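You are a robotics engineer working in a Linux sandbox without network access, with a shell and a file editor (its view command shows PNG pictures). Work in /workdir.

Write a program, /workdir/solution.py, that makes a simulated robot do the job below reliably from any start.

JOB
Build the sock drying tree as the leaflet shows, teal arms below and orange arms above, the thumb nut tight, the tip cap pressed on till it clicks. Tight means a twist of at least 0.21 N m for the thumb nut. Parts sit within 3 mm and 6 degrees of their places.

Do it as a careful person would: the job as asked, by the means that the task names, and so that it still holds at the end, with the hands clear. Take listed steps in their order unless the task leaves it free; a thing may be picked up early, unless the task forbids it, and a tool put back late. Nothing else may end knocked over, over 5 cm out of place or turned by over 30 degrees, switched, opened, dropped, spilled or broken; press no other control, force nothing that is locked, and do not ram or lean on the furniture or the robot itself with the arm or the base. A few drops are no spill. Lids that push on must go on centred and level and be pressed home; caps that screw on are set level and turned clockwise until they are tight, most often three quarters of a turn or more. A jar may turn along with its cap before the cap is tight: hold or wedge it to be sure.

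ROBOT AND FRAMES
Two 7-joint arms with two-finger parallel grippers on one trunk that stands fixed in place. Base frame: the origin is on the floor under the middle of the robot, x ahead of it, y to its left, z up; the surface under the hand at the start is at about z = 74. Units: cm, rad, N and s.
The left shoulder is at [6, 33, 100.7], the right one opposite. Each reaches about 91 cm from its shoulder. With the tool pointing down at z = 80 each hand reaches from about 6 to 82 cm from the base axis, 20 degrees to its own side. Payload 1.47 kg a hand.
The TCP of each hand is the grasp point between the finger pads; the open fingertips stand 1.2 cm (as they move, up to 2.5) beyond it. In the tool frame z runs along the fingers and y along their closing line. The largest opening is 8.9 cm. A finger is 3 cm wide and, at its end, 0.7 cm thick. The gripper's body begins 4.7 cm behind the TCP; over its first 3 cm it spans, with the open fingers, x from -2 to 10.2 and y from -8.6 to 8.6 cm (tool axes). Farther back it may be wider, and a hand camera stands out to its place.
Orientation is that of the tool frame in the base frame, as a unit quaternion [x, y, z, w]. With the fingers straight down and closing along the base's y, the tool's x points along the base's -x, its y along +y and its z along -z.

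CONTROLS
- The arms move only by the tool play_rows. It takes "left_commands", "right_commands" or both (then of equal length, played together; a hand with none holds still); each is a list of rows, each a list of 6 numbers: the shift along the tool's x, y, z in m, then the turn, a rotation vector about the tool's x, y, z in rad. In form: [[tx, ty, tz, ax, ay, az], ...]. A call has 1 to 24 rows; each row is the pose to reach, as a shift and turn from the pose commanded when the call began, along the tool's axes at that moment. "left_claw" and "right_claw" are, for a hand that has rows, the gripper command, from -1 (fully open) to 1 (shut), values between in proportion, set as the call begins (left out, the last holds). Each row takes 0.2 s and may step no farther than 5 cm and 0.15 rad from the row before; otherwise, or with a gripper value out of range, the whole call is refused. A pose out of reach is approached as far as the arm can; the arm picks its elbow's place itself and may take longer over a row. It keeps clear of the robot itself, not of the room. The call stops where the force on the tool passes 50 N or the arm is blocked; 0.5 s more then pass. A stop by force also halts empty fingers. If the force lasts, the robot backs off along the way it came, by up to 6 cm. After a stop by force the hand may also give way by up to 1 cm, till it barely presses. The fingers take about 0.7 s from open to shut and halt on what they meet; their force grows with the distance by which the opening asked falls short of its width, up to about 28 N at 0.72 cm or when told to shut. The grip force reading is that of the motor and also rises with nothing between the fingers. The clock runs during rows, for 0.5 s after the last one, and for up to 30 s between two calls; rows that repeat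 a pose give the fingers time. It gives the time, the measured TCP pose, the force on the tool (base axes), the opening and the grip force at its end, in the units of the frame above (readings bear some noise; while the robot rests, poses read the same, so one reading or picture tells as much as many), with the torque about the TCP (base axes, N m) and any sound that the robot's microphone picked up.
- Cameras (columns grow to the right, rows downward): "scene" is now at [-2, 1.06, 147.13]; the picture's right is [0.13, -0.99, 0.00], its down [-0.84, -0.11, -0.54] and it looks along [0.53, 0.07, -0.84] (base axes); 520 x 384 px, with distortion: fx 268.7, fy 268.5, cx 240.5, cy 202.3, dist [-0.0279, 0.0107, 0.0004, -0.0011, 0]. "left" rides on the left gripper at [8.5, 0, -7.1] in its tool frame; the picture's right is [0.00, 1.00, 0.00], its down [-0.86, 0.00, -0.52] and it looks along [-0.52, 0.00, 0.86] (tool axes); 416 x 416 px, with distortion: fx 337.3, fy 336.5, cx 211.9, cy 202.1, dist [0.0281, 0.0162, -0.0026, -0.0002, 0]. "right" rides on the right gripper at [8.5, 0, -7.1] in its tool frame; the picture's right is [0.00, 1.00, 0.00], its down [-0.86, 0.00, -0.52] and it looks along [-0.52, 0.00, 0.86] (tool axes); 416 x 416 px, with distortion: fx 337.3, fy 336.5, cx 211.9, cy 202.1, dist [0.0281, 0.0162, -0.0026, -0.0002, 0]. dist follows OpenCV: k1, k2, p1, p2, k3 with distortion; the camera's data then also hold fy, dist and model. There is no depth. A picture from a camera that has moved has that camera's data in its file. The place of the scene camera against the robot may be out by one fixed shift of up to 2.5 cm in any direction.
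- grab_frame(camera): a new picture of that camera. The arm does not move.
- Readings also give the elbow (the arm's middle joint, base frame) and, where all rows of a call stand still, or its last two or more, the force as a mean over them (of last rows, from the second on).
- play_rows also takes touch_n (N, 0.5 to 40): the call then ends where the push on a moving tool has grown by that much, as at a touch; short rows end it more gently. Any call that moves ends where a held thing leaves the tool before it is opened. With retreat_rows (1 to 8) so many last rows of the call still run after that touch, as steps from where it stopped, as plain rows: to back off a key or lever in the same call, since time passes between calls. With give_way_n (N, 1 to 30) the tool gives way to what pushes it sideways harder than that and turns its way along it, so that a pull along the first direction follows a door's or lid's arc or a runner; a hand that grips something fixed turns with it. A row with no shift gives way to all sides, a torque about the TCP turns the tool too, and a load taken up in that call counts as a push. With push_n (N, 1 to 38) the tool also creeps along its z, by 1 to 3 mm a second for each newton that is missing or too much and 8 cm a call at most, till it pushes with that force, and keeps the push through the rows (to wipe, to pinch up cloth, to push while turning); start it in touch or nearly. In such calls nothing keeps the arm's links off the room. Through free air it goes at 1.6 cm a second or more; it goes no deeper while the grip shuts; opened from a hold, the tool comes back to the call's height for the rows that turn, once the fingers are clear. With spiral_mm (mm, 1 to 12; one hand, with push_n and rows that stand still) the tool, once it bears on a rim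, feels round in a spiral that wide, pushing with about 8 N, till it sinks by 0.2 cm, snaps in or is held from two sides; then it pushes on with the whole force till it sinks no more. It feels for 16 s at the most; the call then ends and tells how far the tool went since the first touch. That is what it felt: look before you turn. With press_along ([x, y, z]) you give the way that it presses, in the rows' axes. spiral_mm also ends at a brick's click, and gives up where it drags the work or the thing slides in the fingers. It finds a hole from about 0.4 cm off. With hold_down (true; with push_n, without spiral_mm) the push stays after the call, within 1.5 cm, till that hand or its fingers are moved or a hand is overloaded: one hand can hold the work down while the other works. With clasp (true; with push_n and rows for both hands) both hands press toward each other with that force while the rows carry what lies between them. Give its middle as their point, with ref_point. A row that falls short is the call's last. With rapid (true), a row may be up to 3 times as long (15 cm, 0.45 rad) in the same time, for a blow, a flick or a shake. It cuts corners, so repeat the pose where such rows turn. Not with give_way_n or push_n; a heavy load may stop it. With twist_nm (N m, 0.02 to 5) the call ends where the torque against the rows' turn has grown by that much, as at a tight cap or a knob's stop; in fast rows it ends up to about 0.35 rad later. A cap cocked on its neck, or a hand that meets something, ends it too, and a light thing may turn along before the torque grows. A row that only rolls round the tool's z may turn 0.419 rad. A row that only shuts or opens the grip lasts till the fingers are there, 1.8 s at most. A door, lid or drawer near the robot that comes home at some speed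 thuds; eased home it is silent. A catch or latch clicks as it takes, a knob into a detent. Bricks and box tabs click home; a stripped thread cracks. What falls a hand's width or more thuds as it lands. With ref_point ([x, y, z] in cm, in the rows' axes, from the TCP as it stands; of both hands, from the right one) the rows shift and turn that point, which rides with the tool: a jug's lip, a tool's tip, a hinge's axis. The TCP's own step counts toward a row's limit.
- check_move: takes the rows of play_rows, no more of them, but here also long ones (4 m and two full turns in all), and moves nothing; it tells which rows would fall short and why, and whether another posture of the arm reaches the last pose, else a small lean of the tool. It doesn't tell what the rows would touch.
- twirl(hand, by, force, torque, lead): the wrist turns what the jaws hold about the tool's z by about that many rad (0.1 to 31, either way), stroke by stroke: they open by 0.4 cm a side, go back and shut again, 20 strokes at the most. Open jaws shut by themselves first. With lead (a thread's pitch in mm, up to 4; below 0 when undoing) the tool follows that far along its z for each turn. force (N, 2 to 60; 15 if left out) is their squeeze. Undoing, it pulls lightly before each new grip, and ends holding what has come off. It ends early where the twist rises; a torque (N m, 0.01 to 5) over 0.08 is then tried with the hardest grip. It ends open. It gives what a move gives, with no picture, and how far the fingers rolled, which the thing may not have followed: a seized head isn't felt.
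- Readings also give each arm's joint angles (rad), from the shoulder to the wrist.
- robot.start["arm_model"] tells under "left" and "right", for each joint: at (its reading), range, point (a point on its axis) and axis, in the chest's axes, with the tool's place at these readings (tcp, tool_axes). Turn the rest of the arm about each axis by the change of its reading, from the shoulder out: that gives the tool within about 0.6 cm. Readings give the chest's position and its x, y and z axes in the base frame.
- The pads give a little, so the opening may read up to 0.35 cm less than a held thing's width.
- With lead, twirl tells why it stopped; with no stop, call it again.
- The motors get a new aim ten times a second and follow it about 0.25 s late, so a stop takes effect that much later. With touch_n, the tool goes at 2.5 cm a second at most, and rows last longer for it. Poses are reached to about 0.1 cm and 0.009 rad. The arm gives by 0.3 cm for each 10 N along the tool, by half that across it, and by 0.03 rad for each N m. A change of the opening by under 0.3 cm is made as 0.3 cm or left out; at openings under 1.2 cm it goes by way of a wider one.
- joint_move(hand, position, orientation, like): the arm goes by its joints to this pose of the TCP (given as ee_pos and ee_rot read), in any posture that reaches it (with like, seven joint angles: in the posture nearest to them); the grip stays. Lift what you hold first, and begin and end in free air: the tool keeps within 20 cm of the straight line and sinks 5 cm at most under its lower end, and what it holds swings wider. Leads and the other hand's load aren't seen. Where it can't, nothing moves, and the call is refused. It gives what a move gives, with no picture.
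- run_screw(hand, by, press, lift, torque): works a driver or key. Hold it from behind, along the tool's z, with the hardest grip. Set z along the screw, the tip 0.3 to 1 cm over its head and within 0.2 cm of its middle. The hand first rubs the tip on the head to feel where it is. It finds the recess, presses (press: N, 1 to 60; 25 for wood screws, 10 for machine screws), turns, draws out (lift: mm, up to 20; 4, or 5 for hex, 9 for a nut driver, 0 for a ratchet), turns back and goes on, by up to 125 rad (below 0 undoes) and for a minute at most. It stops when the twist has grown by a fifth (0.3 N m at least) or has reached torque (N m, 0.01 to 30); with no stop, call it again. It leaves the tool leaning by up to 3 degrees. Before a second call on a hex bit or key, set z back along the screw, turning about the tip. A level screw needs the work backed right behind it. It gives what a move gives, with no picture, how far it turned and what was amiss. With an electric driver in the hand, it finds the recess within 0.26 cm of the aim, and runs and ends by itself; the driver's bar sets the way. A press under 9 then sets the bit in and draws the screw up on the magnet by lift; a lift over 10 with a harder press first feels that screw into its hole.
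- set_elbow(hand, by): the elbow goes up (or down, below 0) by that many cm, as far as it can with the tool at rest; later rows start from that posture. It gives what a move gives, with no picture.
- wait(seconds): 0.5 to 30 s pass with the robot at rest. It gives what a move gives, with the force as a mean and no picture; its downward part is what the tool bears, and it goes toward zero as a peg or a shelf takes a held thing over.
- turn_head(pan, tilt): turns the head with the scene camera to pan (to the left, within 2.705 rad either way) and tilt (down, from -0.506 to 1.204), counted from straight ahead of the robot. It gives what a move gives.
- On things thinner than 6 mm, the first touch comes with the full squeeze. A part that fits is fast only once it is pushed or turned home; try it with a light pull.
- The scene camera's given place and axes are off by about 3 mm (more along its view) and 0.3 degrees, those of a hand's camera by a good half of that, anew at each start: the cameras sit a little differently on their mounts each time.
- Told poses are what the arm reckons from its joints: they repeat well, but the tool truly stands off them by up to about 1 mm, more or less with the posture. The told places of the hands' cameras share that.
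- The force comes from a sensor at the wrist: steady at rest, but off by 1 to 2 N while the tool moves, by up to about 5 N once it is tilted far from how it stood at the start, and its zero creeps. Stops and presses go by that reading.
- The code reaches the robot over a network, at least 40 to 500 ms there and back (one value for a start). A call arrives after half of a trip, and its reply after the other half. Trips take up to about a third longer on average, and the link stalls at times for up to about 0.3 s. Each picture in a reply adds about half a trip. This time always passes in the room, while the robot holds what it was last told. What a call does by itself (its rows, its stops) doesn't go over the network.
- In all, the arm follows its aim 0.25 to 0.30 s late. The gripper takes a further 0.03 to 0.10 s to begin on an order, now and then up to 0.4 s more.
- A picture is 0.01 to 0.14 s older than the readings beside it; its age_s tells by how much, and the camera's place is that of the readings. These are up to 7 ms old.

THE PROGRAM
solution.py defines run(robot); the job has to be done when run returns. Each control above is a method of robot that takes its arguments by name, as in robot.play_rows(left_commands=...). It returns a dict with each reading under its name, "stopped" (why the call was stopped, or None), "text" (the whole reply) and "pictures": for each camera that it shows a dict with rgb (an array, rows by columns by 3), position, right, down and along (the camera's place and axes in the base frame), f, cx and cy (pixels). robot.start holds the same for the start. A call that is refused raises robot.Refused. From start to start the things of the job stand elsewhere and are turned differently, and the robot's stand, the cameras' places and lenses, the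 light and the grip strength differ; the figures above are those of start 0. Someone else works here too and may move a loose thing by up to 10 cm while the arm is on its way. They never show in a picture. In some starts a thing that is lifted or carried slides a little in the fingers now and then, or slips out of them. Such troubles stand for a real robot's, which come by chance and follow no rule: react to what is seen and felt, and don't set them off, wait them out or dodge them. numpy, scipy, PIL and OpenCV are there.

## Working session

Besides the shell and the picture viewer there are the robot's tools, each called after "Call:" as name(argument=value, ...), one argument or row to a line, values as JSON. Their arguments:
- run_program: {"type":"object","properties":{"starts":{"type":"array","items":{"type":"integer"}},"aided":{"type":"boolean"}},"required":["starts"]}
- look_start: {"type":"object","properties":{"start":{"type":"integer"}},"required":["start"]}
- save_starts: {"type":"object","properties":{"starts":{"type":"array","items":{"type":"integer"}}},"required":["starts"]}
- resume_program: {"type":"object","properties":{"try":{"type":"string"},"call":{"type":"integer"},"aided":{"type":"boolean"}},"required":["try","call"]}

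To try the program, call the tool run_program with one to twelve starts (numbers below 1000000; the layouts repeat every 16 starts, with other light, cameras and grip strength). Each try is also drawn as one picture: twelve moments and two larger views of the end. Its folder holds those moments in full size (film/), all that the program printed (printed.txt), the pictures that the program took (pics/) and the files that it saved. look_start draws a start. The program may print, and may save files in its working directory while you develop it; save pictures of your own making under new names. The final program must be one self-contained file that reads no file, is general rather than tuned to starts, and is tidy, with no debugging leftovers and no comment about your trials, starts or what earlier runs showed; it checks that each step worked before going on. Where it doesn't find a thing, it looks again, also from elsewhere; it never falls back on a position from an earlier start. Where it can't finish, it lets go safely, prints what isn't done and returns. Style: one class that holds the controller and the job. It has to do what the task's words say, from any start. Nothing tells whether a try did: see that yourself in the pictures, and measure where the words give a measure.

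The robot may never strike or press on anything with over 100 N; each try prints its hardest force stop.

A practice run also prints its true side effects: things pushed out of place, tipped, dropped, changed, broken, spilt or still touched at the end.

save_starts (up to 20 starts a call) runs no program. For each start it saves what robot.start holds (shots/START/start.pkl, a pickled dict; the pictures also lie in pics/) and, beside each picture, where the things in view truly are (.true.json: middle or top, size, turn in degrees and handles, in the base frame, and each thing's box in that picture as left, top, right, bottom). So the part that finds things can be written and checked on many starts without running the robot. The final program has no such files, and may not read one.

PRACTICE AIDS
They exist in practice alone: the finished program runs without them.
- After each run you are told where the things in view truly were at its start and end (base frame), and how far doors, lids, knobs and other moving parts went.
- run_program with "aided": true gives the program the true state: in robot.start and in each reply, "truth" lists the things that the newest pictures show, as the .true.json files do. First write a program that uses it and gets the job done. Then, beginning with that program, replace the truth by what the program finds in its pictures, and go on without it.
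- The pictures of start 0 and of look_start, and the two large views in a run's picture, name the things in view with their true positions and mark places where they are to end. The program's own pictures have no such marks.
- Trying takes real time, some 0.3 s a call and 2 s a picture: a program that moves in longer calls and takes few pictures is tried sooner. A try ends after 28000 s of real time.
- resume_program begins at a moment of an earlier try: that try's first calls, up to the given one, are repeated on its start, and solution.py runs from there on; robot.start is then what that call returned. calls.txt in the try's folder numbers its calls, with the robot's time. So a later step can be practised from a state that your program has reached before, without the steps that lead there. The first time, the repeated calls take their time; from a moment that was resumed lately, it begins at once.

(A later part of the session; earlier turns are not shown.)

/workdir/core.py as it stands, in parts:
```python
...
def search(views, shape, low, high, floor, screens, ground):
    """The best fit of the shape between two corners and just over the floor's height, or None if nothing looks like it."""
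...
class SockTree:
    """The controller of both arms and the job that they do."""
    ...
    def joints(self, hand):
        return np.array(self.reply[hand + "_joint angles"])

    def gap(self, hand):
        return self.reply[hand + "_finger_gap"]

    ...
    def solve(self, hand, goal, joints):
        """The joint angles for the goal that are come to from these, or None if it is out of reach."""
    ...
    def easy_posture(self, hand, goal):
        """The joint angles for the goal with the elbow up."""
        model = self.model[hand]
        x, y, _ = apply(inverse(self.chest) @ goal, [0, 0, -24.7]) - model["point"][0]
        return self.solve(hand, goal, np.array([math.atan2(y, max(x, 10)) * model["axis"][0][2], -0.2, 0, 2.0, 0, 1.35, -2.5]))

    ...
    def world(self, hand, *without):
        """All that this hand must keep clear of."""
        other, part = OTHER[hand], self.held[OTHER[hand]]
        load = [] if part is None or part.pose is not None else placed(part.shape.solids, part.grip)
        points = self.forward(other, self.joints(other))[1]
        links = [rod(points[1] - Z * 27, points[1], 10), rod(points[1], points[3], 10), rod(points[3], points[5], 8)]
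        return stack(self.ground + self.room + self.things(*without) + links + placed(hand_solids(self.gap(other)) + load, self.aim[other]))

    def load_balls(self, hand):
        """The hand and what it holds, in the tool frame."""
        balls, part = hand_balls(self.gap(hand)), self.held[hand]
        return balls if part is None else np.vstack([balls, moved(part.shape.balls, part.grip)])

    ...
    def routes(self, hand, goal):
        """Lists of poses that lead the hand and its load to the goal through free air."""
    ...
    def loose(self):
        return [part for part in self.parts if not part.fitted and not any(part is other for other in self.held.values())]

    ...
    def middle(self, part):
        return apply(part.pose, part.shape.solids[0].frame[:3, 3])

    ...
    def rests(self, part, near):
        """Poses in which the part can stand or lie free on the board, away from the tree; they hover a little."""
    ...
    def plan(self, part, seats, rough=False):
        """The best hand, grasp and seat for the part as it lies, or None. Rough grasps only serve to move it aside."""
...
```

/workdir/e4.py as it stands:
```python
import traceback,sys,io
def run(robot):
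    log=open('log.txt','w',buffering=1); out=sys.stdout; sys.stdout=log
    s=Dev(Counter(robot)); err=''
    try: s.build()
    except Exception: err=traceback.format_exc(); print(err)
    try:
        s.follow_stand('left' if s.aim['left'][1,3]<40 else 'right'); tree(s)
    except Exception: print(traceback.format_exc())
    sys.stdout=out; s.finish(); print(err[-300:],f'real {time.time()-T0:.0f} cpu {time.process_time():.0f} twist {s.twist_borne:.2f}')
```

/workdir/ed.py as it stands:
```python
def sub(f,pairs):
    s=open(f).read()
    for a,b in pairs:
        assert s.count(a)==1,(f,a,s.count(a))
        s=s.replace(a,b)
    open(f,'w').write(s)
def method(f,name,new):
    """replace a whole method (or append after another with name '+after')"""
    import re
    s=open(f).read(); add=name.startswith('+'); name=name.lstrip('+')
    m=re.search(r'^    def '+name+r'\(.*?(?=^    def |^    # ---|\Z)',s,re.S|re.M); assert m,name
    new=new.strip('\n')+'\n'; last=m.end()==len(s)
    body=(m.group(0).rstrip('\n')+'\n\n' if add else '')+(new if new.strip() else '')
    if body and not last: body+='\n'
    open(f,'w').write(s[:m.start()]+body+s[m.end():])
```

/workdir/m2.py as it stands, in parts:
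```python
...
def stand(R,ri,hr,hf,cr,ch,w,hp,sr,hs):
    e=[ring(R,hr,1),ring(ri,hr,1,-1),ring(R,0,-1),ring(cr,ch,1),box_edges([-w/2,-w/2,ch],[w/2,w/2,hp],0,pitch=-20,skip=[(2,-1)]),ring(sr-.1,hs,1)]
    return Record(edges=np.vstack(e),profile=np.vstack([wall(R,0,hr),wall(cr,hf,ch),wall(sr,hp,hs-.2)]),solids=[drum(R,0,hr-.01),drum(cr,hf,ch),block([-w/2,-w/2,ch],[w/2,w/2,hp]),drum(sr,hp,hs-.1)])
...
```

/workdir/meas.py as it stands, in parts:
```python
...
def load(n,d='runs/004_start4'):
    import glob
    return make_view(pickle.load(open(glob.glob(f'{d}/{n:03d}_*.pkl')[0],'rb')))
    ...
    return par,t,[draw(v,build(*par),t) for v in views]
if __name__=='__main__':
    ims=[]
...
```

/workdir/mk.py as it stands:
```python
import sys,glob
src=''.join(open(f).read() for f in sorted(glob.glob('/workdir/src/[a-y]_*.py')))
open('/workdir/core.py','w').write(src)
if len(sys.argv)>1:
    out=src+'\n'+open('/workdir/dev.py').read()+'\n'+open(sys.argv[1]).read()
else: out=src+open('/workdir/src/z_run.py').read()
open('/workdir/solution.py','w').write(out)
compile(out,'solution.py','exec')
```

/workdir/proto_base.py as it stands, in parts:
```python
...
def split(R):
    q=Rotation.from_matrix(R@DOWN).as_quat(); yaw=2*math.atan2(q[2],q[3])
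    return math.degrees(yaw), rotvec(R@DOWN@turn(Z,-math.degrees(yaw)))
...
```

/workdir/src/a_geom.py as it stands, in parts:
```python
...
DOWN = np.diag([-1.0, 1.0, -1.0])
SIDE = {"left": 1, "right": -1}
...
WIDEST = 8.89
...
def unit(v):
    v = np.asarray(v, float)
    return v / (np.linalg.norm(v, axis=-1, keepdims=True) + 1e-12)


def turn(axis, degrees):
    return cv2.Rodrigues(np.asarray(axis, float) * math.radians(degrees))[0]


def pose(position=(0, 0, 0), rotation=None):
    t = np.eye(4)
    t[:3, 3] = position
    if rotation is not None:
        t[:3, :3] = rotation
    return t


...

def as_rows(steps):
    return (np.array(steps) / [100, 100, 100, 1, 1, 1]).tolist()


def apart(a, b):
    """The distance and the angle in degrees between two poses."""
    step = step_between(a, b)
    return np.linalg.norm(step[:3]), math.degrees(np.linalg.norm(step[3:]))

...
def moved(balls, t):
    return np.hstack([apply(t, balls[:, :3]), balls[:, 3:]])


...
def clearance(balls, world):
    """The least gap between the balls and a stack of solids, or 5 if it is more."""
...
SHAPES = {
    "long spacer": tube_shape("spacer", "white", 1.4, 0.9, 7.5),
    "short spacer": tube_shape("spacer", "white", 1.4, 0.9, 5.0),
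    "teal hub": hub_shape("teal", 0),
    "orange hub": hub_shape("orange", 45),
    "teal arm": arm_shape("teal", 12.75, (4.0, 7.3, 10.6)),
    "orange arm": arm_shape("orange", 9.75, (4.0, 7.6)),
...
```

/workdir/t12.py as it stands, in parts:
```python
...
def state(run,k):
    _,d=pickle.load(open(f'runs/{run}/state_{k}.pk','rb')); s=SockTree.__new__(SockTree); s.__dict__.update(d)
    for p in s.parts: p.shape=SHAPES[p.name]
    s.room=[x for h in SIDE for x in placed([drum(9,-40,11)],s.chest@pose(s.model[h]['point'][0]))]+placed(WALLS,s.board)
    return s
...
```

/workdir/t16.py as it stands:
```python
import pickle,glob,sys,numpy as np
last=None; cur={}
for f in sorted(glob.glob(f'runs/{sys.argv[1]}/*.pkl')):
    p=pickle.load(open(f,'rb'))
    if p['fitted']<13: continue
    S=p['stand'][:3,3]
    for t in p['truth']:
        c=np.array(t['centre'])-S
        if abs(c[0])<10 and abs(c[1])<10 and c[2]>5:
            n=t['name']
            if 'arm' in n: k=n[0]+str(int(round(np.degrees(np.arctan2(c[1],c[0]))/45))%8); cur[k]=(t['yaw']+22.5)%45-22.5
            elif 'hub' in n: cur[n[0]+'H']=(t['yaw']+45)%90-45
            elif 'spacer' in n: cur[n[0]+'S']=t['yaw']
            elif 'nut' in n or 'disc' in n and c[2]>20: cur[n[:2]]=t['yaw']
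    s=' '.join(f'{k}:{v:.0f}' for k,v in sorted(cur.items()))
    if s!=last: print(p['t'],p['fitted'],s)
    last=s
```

View /workdir/v/a.png

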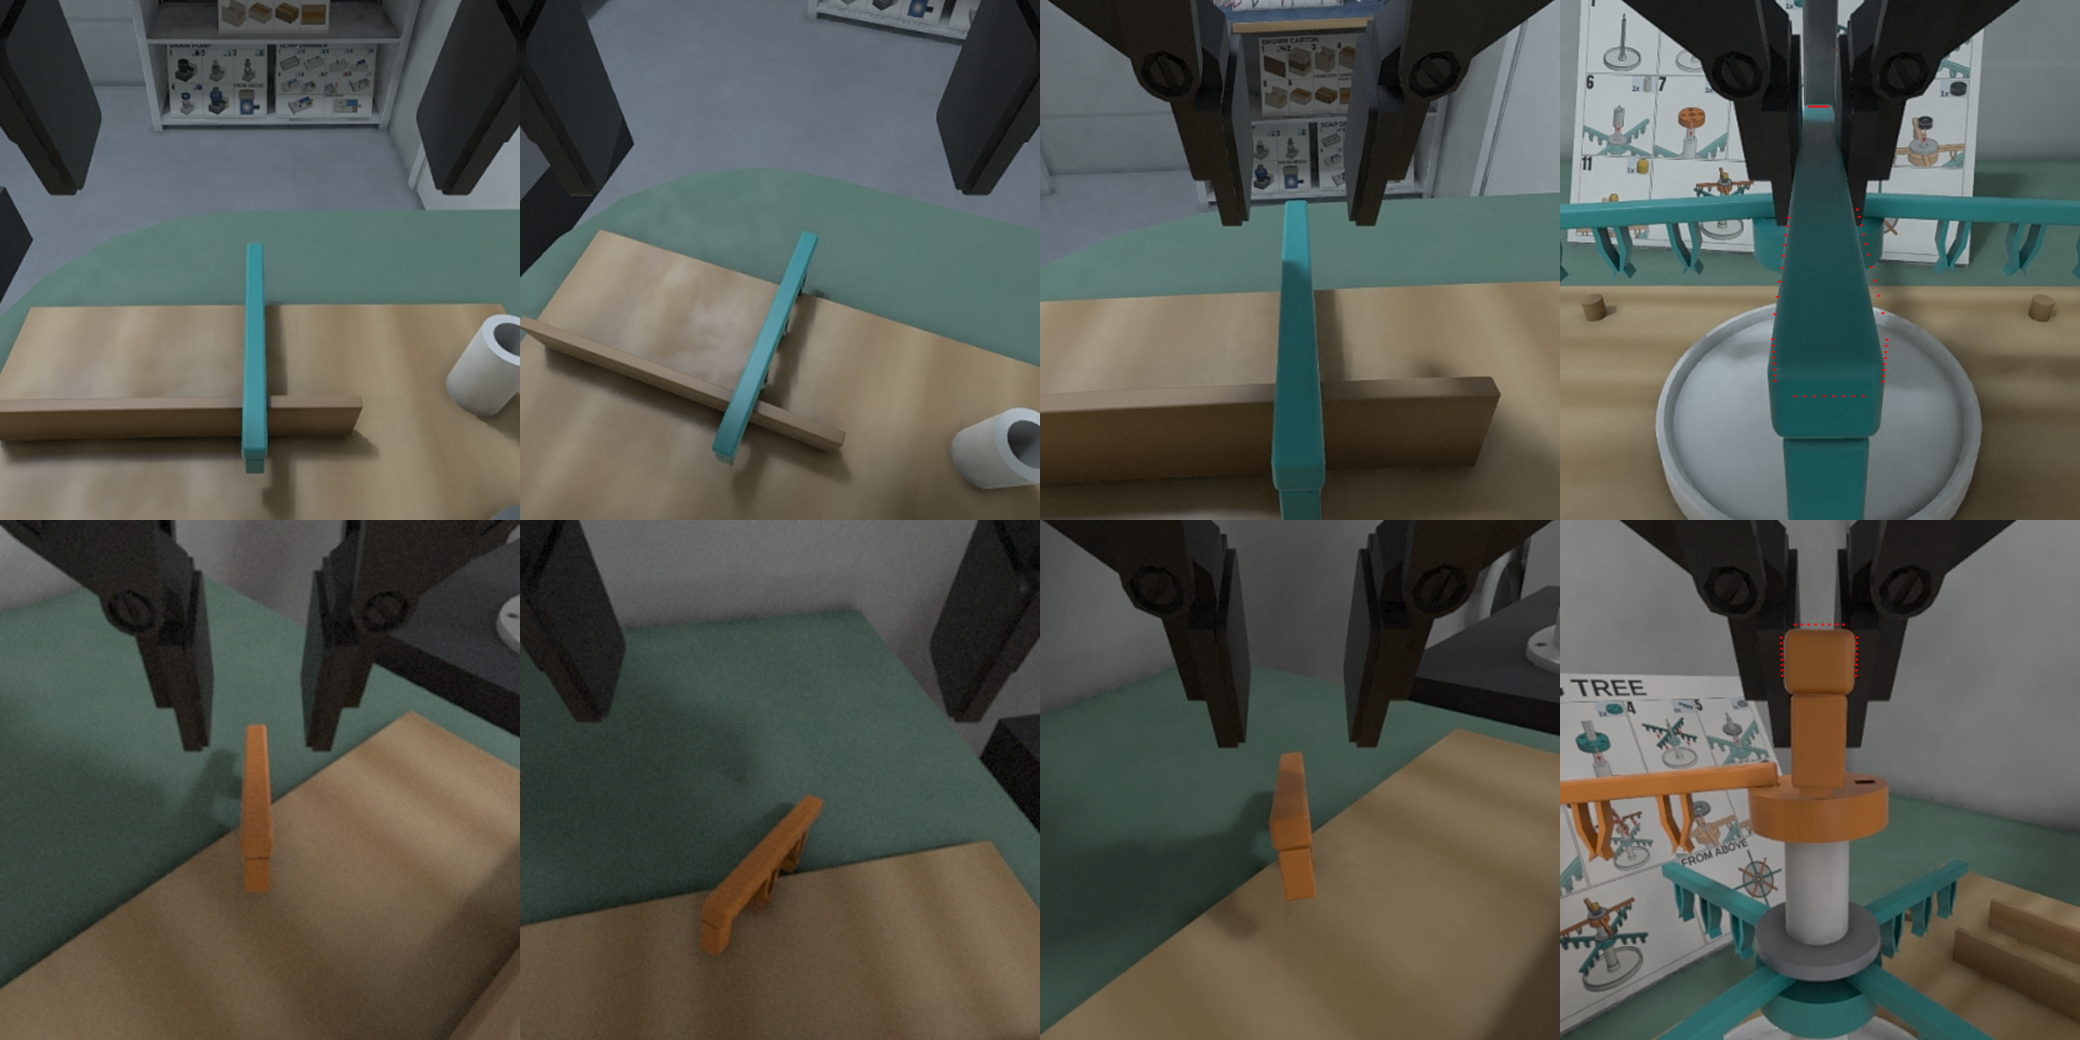

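```bash
cd /workdir && cp -r src src_bak4 && python3 - <<'EOF'
from ed import *
sub('src/a_geom.py',[('''def as_rows(steps):
    return (np.array(steps) / [100, 100, 100, 1, 1, 1]).tolist()
''','''def as_rows(steps):
    """The steps in metres, with turns that go on smoothly past half a turn."""
    rows = np.array(steps, float) / [100, 100, 100, 1, 1, 1]
    for before, row in zip(rows[:, 3:], rows[1:, 3:]):
        if np.linalg.norm(row - before) > math.pi:
            row -= 2 * math.pi * unit(row)
    return rows.tolist()
''')])
EOF
python3 mk.py e4.py
cat > t30.py <<'EOF'
from data import *
import sys,time
def state(run,k):
    _,d=pickle.load(open(f'runs/{run}/state_{k}.pk','rb')); s=SockTree.__new__(SockTree); s.__dict__.update(d)
    for p in s.parts: p.shape=SHAPES[p.name]
    return s
def put(s,h,t,gap=None,q=None):
    q=s.easy_posture(h,t) if q is None else q
    s.aim[h]=t; s.reply[h+'_joint angles']=q; s.reply[h+'_ee_pos']=t[:3,3]; s.reply[h+'_ee_rot']=Rotation.from_matrix(t[:3,:3]).as_quat()
    if gap is not None: s.reply[h+'_finger_gap']=gap
def home(h): return pose([40, SIDE[h] * 42, 112], turn(Z, SIDE[h] * 60) @ DOWN)
if __name__=='__main__':
    s=state('029_start45',5)
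    p=pickle.load(open(sorted(glob.glob('runs/029_start45/*.pkl'))[85],'rb'))
    T=[t for t in p['truth'] if 'teal clip' in t['name'] and t['centre'][2]<82][0]; print(T)
    part=[p for p in s.loose() if p.name=='teal arm'][0]; sh=part.shape
    part.pose=pose(T['centre'],turn(Z,T['yaw']))@pose([-(sh.length/2-.31),0,.94]); part.misses=[]
    print(s.middle(part),s.stand[:3,3])
    for h in SIDE: put(s,h,home(h),WIDEST)
    pl=s.plan(part,s.rests(part,s.middle(part)),rough=True); h=pl.hand
    tool=part.pose@pl.grasp.tool; print(h,tool)
    s.reply[h+'_finger_gap']=pl.gap
    W=s.world(h)
    print([round(clearance(moved(s.load_balls(h),tool@pose(-Z*b)),W),2) for b in range(0,24,2)])
    print('route in',next(s.routes(h,tool@pose(-Z*5)),None) is not None)
EOF
python3 t30.py
```

```text
{'name': 'teal clip arm', 'centre': [35.1, -5.1, 78.3], 'size': [12.9, 1.0, 3.5], 'yaw': 20.0, 'tilt': 0, 'foot_top_z': [76.6, 80.1]}
[35.03 -5.12 79.64] [39.81 -6.69 75.33]
right [[-0.94 -0.34  0.   32.22]
 [-0.34  0.94  0.   -6.15]
 [ 0.    0.   -1.   81.13]
 [ 0.    0.    0.    1.  ]]
[np.float64(0.94), np.float64(1.07), np.float64(1.07), np.float64(1.07), np.float64(1.46), np.float64(1.56), np.float64(2.65), np.float64(4.3), np.float64(4.84), np.float64(4.91), np.float64(5.0), np.float64(5.0)]
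route in False
```

```bash
cd /workdir && cat >> t30.py <<'EOF'
    goal=tool@pose(-Z*5); print('easy',s.easy_posture(h,goal),'from home',s.solve(h,goal,s.joints(h)),'home',s.joints(h))
    print(np.array(s.model[h]['range']))
    for z in (100,110): print(s.solve(h,pose(Z*(z-86))@goal,s.joints(h)),s.easy_posture(h,pose(Z*(z-86))@goal))
EOF
python3 t30.py | tail -12
```

```text
[np.float64(0.94), np.float64(1.07), np.float64(1.07), np.float64(1.07), np.float64(1.46), np.float64(1.56), np.float64(2.65), np.float64(4.3), np.float64(4.84), np.float64(4.91), np.float64(5.0), np.float64(5.0)]
route in False
easy [ 0.82 -0.15 -0.02  2.54 -0.    0.75 -2.69] from home [-0.08 -0.23  0.87  2.53  0.25  0.78 -2.89] home [-0.27 -0.41  0.01  2.    0.    1.55 -2.36]
[[-3.05  3.05]
 [-2.02  2.06]
 [-3.05  3.05]
 [-0.05  3.16]
 [-3.05  3.05]
 [-1.66  3.11]
 [-3.05  3.05]]
None [ 0.82 -0.34 -0.02  2.28 -0.01  1.2  -2.69]
None [ 0.81 -0.34 -0.01  2.   -0.    1.48 -2.69]
```

```bash
cd /workdir && cat > t31.py <<'EOF'
import re,sys,glob,collections
for d in sorted(glob.glob(f'runs/{sys.argv[1]}*')):
    out=[];name=None
    for l in open(d+'/log.txt'):
        m=re.search(r'pick name=(.*) hand',l)
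        if m: name=m.group(1); out.append(' '+''.join(w[0] for w in name.split())+':')
        if 'spiral got' in l: out.append('S%.1f'%-float(re.search(r'got=\[(.*?)\]',l).group(1).split()[2])+('?' if 'why=None' in l else '')+',')
        m=re.search(r'sink caught=(\S+) depth=(\S+) first=(\S+) got=\[(.*?)\]',l)
        if m:
            c,dp,f=map(float,m.groups()[:3]); g=-float(m.group(4).split()[2])
            out.append(('ok' if f>c+0.1 else 'f%.1f'%f)+('' if g>dp-0.5 else 'X%.1f,'%g))
    print(d[-2:],''.join(out))
EOF
python3 t31.py 029; python3 t31.py 027
```

```text
34  ls: ls:S8.6?,f4.1 th:S8.0,f4.0 tn: tc: ta:ok ta: ta:ok ta:ok ta:ok ld:S7.3,f3.9 ss:S8.8?,f3.9 oh: oh:S6.6,f3.7 oa:ok oa:ok oa:ok oa:S2.1,f0.7 ld:ok tn:S2.9,f0.9 tc:S1.6,f0.9
36  ls:S11.8?,f3.7 th:ok ss: tn: ta:ok ta: ta: ta:S2.2?,f0.8 ta:S1.7,f0.6 ta:f1.1 ld:f4.2 ss:ok oh:S6.7,f4.1 oa:ok oa:ok oa:f1.1X1.1,ok oa:ok ld:ok tn:S2.9,f0.9 tc:ok
37  ls: ls:ok th:S7.9,f4.0 oa: tc: ta:ok ta:ok ta:ok ta: ta:ok ld: ld:ok ss:S8.2?,f4.0 oh: oh: oh:ok oa: oa:ok oa:ok oa:ok oa: oa:ok ld:ok tn:S2.8,f1.0 tc: tc:ok
38 
40  ls: ls:ok th:ok ta:S2.4,f0.8 ta: ta:ok ta:ok ta:ok ld:ok ss:f4.2 oh:S6.7?,f4.1 oa:ok oa: oa:f1.1 oa:S1.8,f0.3 oa:ok ld:ok tn:S3.0,f1.0 tc:S1.6,f1.0
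41  ls: ls:ok th:ok tn: ta:ok ta: ta:ok ta:ok ta: ta:ok ld:ok ss: ss:ok oh:ok oa:ok oa:ok oa:ok oa:ok ld:ok tn:S2.9,f1.1 tc:ok
42  ls: ls:ok th:f4.2X4.2,S8.6?,f4.0 ss: ta:ok ta:ok ta:ok ta: ta: ta: ta: ta:ok ld: ld:S7.5,f4.1 ss: ss: ss:ok oh:ok oa:ok oa:f1.1X1.2,f1.1X1.1,f1.1X1.2,f1.1X1.2, oa:ok oa: oa: oa: oa:S2.2,f0.6 oa: oa:S0.9,S1.1?,f0.8X1.1,S0.9?,S0.9?,S0.9,S1.1,f0.4X1.1,S0.9,S1.0, oa:ok ld:ok tn:S3.1?,f1.2 tc:S1.7,f1.0
43  ls: ls:ok th: th:S7.8,f4.0 tc: ta:ok ta: ta:ok ta:S2.0,f0.9 ta:ok ld:f4.2 ss:ok oh:ok oa:S1.9,f0.5 oa:ok oa:ok oa: oa: oa:ok ld:ok tn: tn:S3.0,f1.0 tc:ok
44  ls:ok th:ok tn: tc: ta:ok ta: ta:ok ta:ok ta:ok ld:ok ss: ss: ss:ok oh:ok oa: oa: oa:ok oa: oa:S1.8,f0.3 oa:ok oa: oa: oa: oa:ok ld:ok tn:ok tc:ok tc:ok
45  ls:ok th:S8.0?,f3.9 ss: tn: tc: ta:ok ta:ok ta:ok ta:ok ta: ta: ta: ta: ta: ta: ta: ta: ta: ta: ta:
46  ls: ls:ok th:ok ss: tc: ta:ok ta:ok ta: ta:ok ta: ta:ok ld:S7.3,f3.8 ss:ok oh:S6.7,f3.9 oa:S1.9,f0.5 oa:ok oa:ok oa:ok ld:ok tn:S2.9,f0.9 tc: tc: tc:S1.6,f0.9
47  ls:S10.2?,f3.8 th:S7.8,f3.9 ss: tn: tc: ta: ta:ok ta:ok ta:ok ta: ta: ta:ok ld:ok ss:S8.5?,f3.9 oh:S6.7,f4.1 oa:ok oa:ok oa:ok oa:ok ld:ok tn:S2.7?,f1.1 tc:S1.6,f1.0
22  ls:ok th:S7.8,f4.0 ss: ta:S2.0,f0.7 ta:ok ta:ok ta:ok ld:S7.4?,f4.0 ss:S8.6?,f4.0 oh:S6.7,f3.9 oa:ok oa:ok oa:S2.0,f0.7 oa:ok ld:ok tn:S2.9,f1.0 tc: tc: tc: tc: tc:S1.4,f0.7
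23  ls:ok th:S7.5,f3.8 ss: tc: ta: ta: ta:ok ta:ok ta: ta:ok ta:S2.1,f0.7 ld:ok ss:S8.4?,f3.9 oh: oh: oh:S6.7,f3.7 oa:ok oa:ok oa:ok oa:ok ld:ok tn:S2.8,f0.9 tc:S1.4?,f0.8
24  ls:ok th:ok ta: ta: ta:ok ta:ok ta:S2.2,f0.8 ta: ta: ta: ta:S1.1,f0.7X1.1,S1.0,f0.7X1.1,S1.2,f0.6X1.3,S0.9?,S0.8?, ta:ok ld:ok ss:S8.4?,f3.9
28  ls:ok th:ok tn: tc: ta:ok ta:ok ta:ok ta:ok ld:ok ss:S8.3?,f4.0 oh:S6.7,f4.0 oa: oa: oa: oa:ok oa:ok oa: oa:S1.8,f0.4
```

```bash
cd /workdir && for r in 34 36 37 40 41 43 44 46 47; do echo "## $r"; python3 t16.py 029_start$r | tail -5 | cut -c1-150; grep "pick name=thumb" runs/029_start$r/log.txt | tail -1 | cut -c1-50; grep "stroke" runs/029_start$r/log.txt | tail -3 | cut -c1-75; done
```

```text
## 34
1072.9 13 lS:-149 lo:-90 o1:1 o3:1 o5:1 o7:1 oH:1 sS:29 t0:0 t2:0 t4:0 t6:0 tH:0
1084.3 13 lS:-149 lo:-91 o1:1 o3:1 o5:1 o7:1 oH:1 sS:29 t0:0 t2:0 t4:0 t6:0 tH:0
1126.3 14 lS:-149 lo:-91 o1:1 o3:1 o5:1 o7:1 oH:1 sS:29 t0:0 t2:0 t4:0 t6:0 tH:0 th:140
1246.8 14 lS:-151 lo:-103 o1:-3 o3:-4 o5:-5 o7:-3 oH:-3 sS:25 t0:-3 t2:-2 t4:-1 t6:-2 tH:-2 th:86
1304.2 15 lS:-151 lo:-102 o1:-3 o3:-4 o5:-5 o7:-3 oH:-3 sS:25 t0:-3 t2:-2 t4:-1 t6:-2 tH:-2 th:86
 1918/84 pick name=thumb nut hand=right at=[38.22 
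 2319/85 stroke left=0.27 twist=0.03 force=[-1.2 4.4 -0.5] why=None
 2375/85 stroke left=0.15 twist=0.03 force=[-1 4.6 -0.5] why=None
 2437/85 stroke left=0.06 twist=-0.06 force=[-3.6 0.4 -0.4] why=ght hand): 
## 36
921.9 13 lS:105 o1:1 o3:1 o5:1 o7:1 oH:1 sS:94 t0:0 t2:0 t4:0 t6:0 tH:0
960.0 13 lS:105 lo:-75 o1:1 o3:1 o5:1 o7:1 oH:1 sS:94 t0:0 t2:0 t4:0 t6:0 tH:0
1003.5 14 lS:105 lo:-75 o1:1 o3:1 o5:1 o7:1 oH:1 sS:94 t0:0 t2:0 t4:0 t6:0 tH:0 th:-22
1126.6 14 lS:104 lo:-87 o1:-2 o3:-4 o5:-4 o7:-2 oH:-1 sS:92 t0:-1 t2:0 t4:0 t6:0 tH:0 th:-81
1188.0 15 lS:105 lo:-87 o1:-1 o3:-3 o5:-4 o7:-1 oH:-1 sS:92 t0:-1 t2:0 t4:0 t6:0 tH:0 th:-81
 1640/91 pick name=thumb nut hand=left at=[37.87 1
 2021/92 stroke left=0.19 twist=0.03 force=[0.5 0.8 0.4] why=None
 2097/92 stroke left=0.09 twist=-0.01 force=[0.6 0.2 0.4] why=None
 2146/92 stroke left=0.02 twist=-0.09 force=[0.5 0.6 0.5] why=ft hand): the
## 37
1102.5 13 lS:-123 o1:2 o3:2 o5:2 o7:2 oH:2 sS:-64 t0:0 t2:0 t4:0 t6:0 tH:0
1141.5 13 lS:-123 lo:-75 o1:2 o3:2 o5:2 o7:2 oH:2 sS:-64 t0:0 t2:0 t4:0 t6:0 tH:0
1192.3 14 lS:-123 lo:-75 o1:2 o3:2 o5:2 o7:2 oH:2 sS:-64 t0:0 t2:0 t4:0 t6:0 tH:0 th:-43
1313.2 14 lS:-123 lo:-85 o1:-4 o3:-3 o5:4 o7:1 oH:0 sS:-65 t0:0 t2:0 t4:0 t6:0 tH:0 th:-84
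1431.7 15 lS:-124 lo:-85 o1:-4 o3:-3 o5:4 o7:1 oH:0 sS:-65 t0:0 t2:0 t4:0 t6:0 tH:0 th:-84
 2069/110 pick name=thumb nut hand=left at=[35.46 
 2417/110 stroke left=0.19 twist=0.06 force=[2.4 -1 2.3] why=None
 2475/110 stroke left=0.09 twist=0.01 force=[0.6 0.2 0] why=None
 2523/110 stroke left=0.02 twist=-0.08 force=[0.6 -0.3 -0.1] why=ft hand): 
## 40
864.2 13 lS:-155 o1:0 o3:0 o5:0 o7:0 oH:0 sS:-4 t0:0 t2:0 t4:0 t6:0 tH:0
892.1 13 lS:-155 o1:2 o3:2 o5:2 o7:2 oH:2 sS:-4 t0:0 t2:0 t4:0 t6:0 tH:0
928.1 13 lS:-155 lo:-105 o1:2 o3:2 o5:2 o7:2 oH:2 sS:-4 t0:0 t2:0 t4:0 t6:0 tH:0
985.7 14 lS:-155 lo:-105 o1:2 o3:2 o5:2 o7:2 oH:2 sS:-4 t0:0 t2:0 t4:0 t6:0 tH:0 th:-32
1104.0 14 lS:-155 lo:-114 o1:0 o3:0 o5:1 o7:0 oH:1 sS:-5 t0:0 t2:0 t4:0 t6:0 tH:0 th:-104
 1649/99 pick name=thumb nut hand=right at=[30.26 
 2015/100 stroke left=0.18 twist=0.00 force=[0 0.7 0.2] why=None
 2073/100 stroke left=0.08 twist=0.05 force=[-0.2 -2.6 0.7] why=None
 2126/100 stroke left=0.01 twist=0.03 force=[-0.5 -0.1 -0.1] why=ght hand):
## 41
925.5 13 lS:-77 o1:1 o3:1 o5:1 o7:1 oH:1 sS:-76 t0:0 t2:0 t4:0 t6:0 tH:0
965.0 13 lS:-77 lo:-90 o1:1 o3:1 o5:1 o7:1 oH:1 sS:-76 t0:0 t2:0 t4:0 t6:0 tH:0
1018.3 14 lS:-77 lo:-90 o1:1 o3:1 o5:1 o7:1 oH:1 sS:-76 t0:0 t2:0 t4:0 t6:0 tH:0 th:121
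1145.5 14 lS:-77 lo:-101 o1:-1 o3:-3 o5:-4 o7:-1 oH:-1 sS:-78 t0:-1 t2:0 t4:0 t6:0 tH:0 th:45
 1484/88 pick name=thumb nut hand=left at=[37.73 1
 1854/89 stroke left=0.19 twist=0.01 force=[0 -0.3 -0.1] why=None
 1932/89 stroke left=0.09 twist=0.05 force=[0.1 -0.4 -0.2] why=None
 1979/89 stroke left=0.02 twist=-0.08 force=[0.1 -0.3 -0.2] why=ft hand): t
## 43
1065.3 13 lS:82 o1:2 o3:2 o5:2 o7:2 oH:2 sS:165 t0:0 t2:0 t4:0 t6:0 tH:0
1093.8 13 lS:82 o1:1 o3:1 o5:1 o7:1 oH:1 sS:165 t0:0 t2:0 t4:0 t6:0 tH:0
1125.9 13 lS:82 lo:-90 o1:1 o3:1 o5:1 o7:1 oH:1 sS:165 t0:0 t2:0 t4:0 t6:0 tH:0
1240.8 14 lS:82 lo:-90 o1:1 o3:1 o5:1 o7:1 oH:1 sS:165 t0:0 t2:0 t4:0 t6:0 tH:0 th:33
1366.1 14 lS:82 lo:-101 o1:-1 o3:-3 o5:-5 o7:-1 oH:0 sS:163 t0:-1 t2:0 t4:0 t6:0 tH:0 th:-38
 1973/115 pick name=thumb nut hand=right at=[35.02
 2365/116 stroke left=0.20 twist=-0.02 force=[-1.8 -3.7 0.5] why=None
 2425/116 stroke left=0.10 twist=0.03 force=[-1.3 -3.6 -0.4] why=None
 2484/116 stroke left=0.02 twist=-0.09 force=[-0.1 -1.5 -0.3] why=ight hand
## 44
1124.2 13 lS:40 o1:0 o3:0 o5:0 o7:0 oH:0 sS:152 t0:0 t2:0 t4:0 t6:0 tH:0
1146.8 13 lS:40 o1:2 o3:2 o5:2 o7:2 oH:2 sS:152 t0:0 t2:0 t4:0 t6:0 tH:0
1189.7 13 lS:40 lo:-15 o1:2 o3:2 o5:2 o7:2 oH:2 sS:152 t0:0 t2:0 t4:0 t6:0 tH:0
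1244.8 14 lS:40 lo:-15 o1:2 o3:2 o5:2 o7:2 oH:2 sS:152 t0:0 t2:0 t4:0 t6:0 tH:0 th:-45
1359.2 14 lS:40 lo:-25 o1:0 o3:0 o5:0 o7:0 oH:0 sS:150 t0:0 t2:0 t4:0 t6:0 tH:0 th:-68
 1988/135 pick name=thumb nut hand=right at=[32.9 
 2302/135 stroke left=0.21 twist=-0.01 force=[-1 0.7 0.2] why=None
 2368/135 stroke left=0.12 twist=-0.01 force=[-0.2 1.2 0.2] why=None
 2451/135 stroke left=0.03 twist=-0.05 force=[0.1 0.5 0] why=ight hand): th
## 46
1146.1 13 lS:-140 o1:1 o3:1 o5:1 o7:1 oH:1 sS:107 t0:0 t2:0 t4:0 t6:0 tH:0
1183.2 13 lS:-140 lo:-90 o1:1 o3:1 o5:1 o7:1 oH:1 sS:107 t0:0 t2:0 t4:0 t6:0 tH:0
1244.6 14 lS:-140 lo:-90 o1:1 o3:1 o5:1 o7:1 oH:1 sS:107 t0:0 t2:0 t4:0 t6:0 tH:0 th:-7
1376.1 14 lS:-140 lo:-101 o1:-2 o3:-3 o5:-4 o7:-1 oH:-1 sS:105 t0:0 t2:0 t4:0 t6:0 tH:0 th:-62
1508.6 15 lS:-140 lo:-101 o1:-1 o3:-3 o5:-3 o7:-1 oH:-1 sS:105 t0:0 t2:0 t4:0 t6:0 tH:0 th:-62
 1986/92 pick name=thumb nut hand=right at=[35.6 2
 2374/93 stroke left=0.20 twist=0.00 force=[0.6 1.8 0] why=None
 2443/93 stroke left=0.10 twist=0.02 force=[0.4 -0.3 -0.4] why=None
 2499/93 stroke left=0.02 twist=-0.08 force=[-0.2 -0.1 -0.3] why=ght hand):
## 47
1019.6 13 lS:133 o1:1 o3:1 o5:1 o7:1 oH:1 sS:179 t0:0 t2:0 t4:0 t6:0 tH:0
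1048.7 13 lS:133 lo:-15 o1:1 o3:1 o5:1 o7:1 oH:1 sS:179 t0:0 t2:0 t4:0 t6:0 tH:0
1086.0 14 lS:133 lo:-15 o1:1 o3:1 o5:1 o7:1 oH:1 sS:179 t0:0 t2:0 t4:0 t6:0 tH:0 th:68
1234.8 14 lS:133 lo:-28 o1:0 o3:-3 o5:-8 o7:-6 oH:-4 sS:176 t0:2 t2:-1 t4:-2 t6:-1 tH:0 th:2
1333.8 15 lS:133 lo:-27 o1:0 o3:-3 o5:-8 o7:-6 oH:-4 sS:176 t0:1 t2:0 t4:-2 t6:0 tH:0 th:2
 1916/152 pick name=thumb nut hand=right at=[49.89
 2402/152 stroke left=0.18 twist=-0.04 force=[1.2 0.4 0.3] why=None
 2473/153 stroke left=0.08 twist=0.01 force=[1.1 0.4 0.3] why=None
 2492/153 stroke left=0.01 twist=-0.03 force=[1 0 0.5] why=ght hand): the t
```

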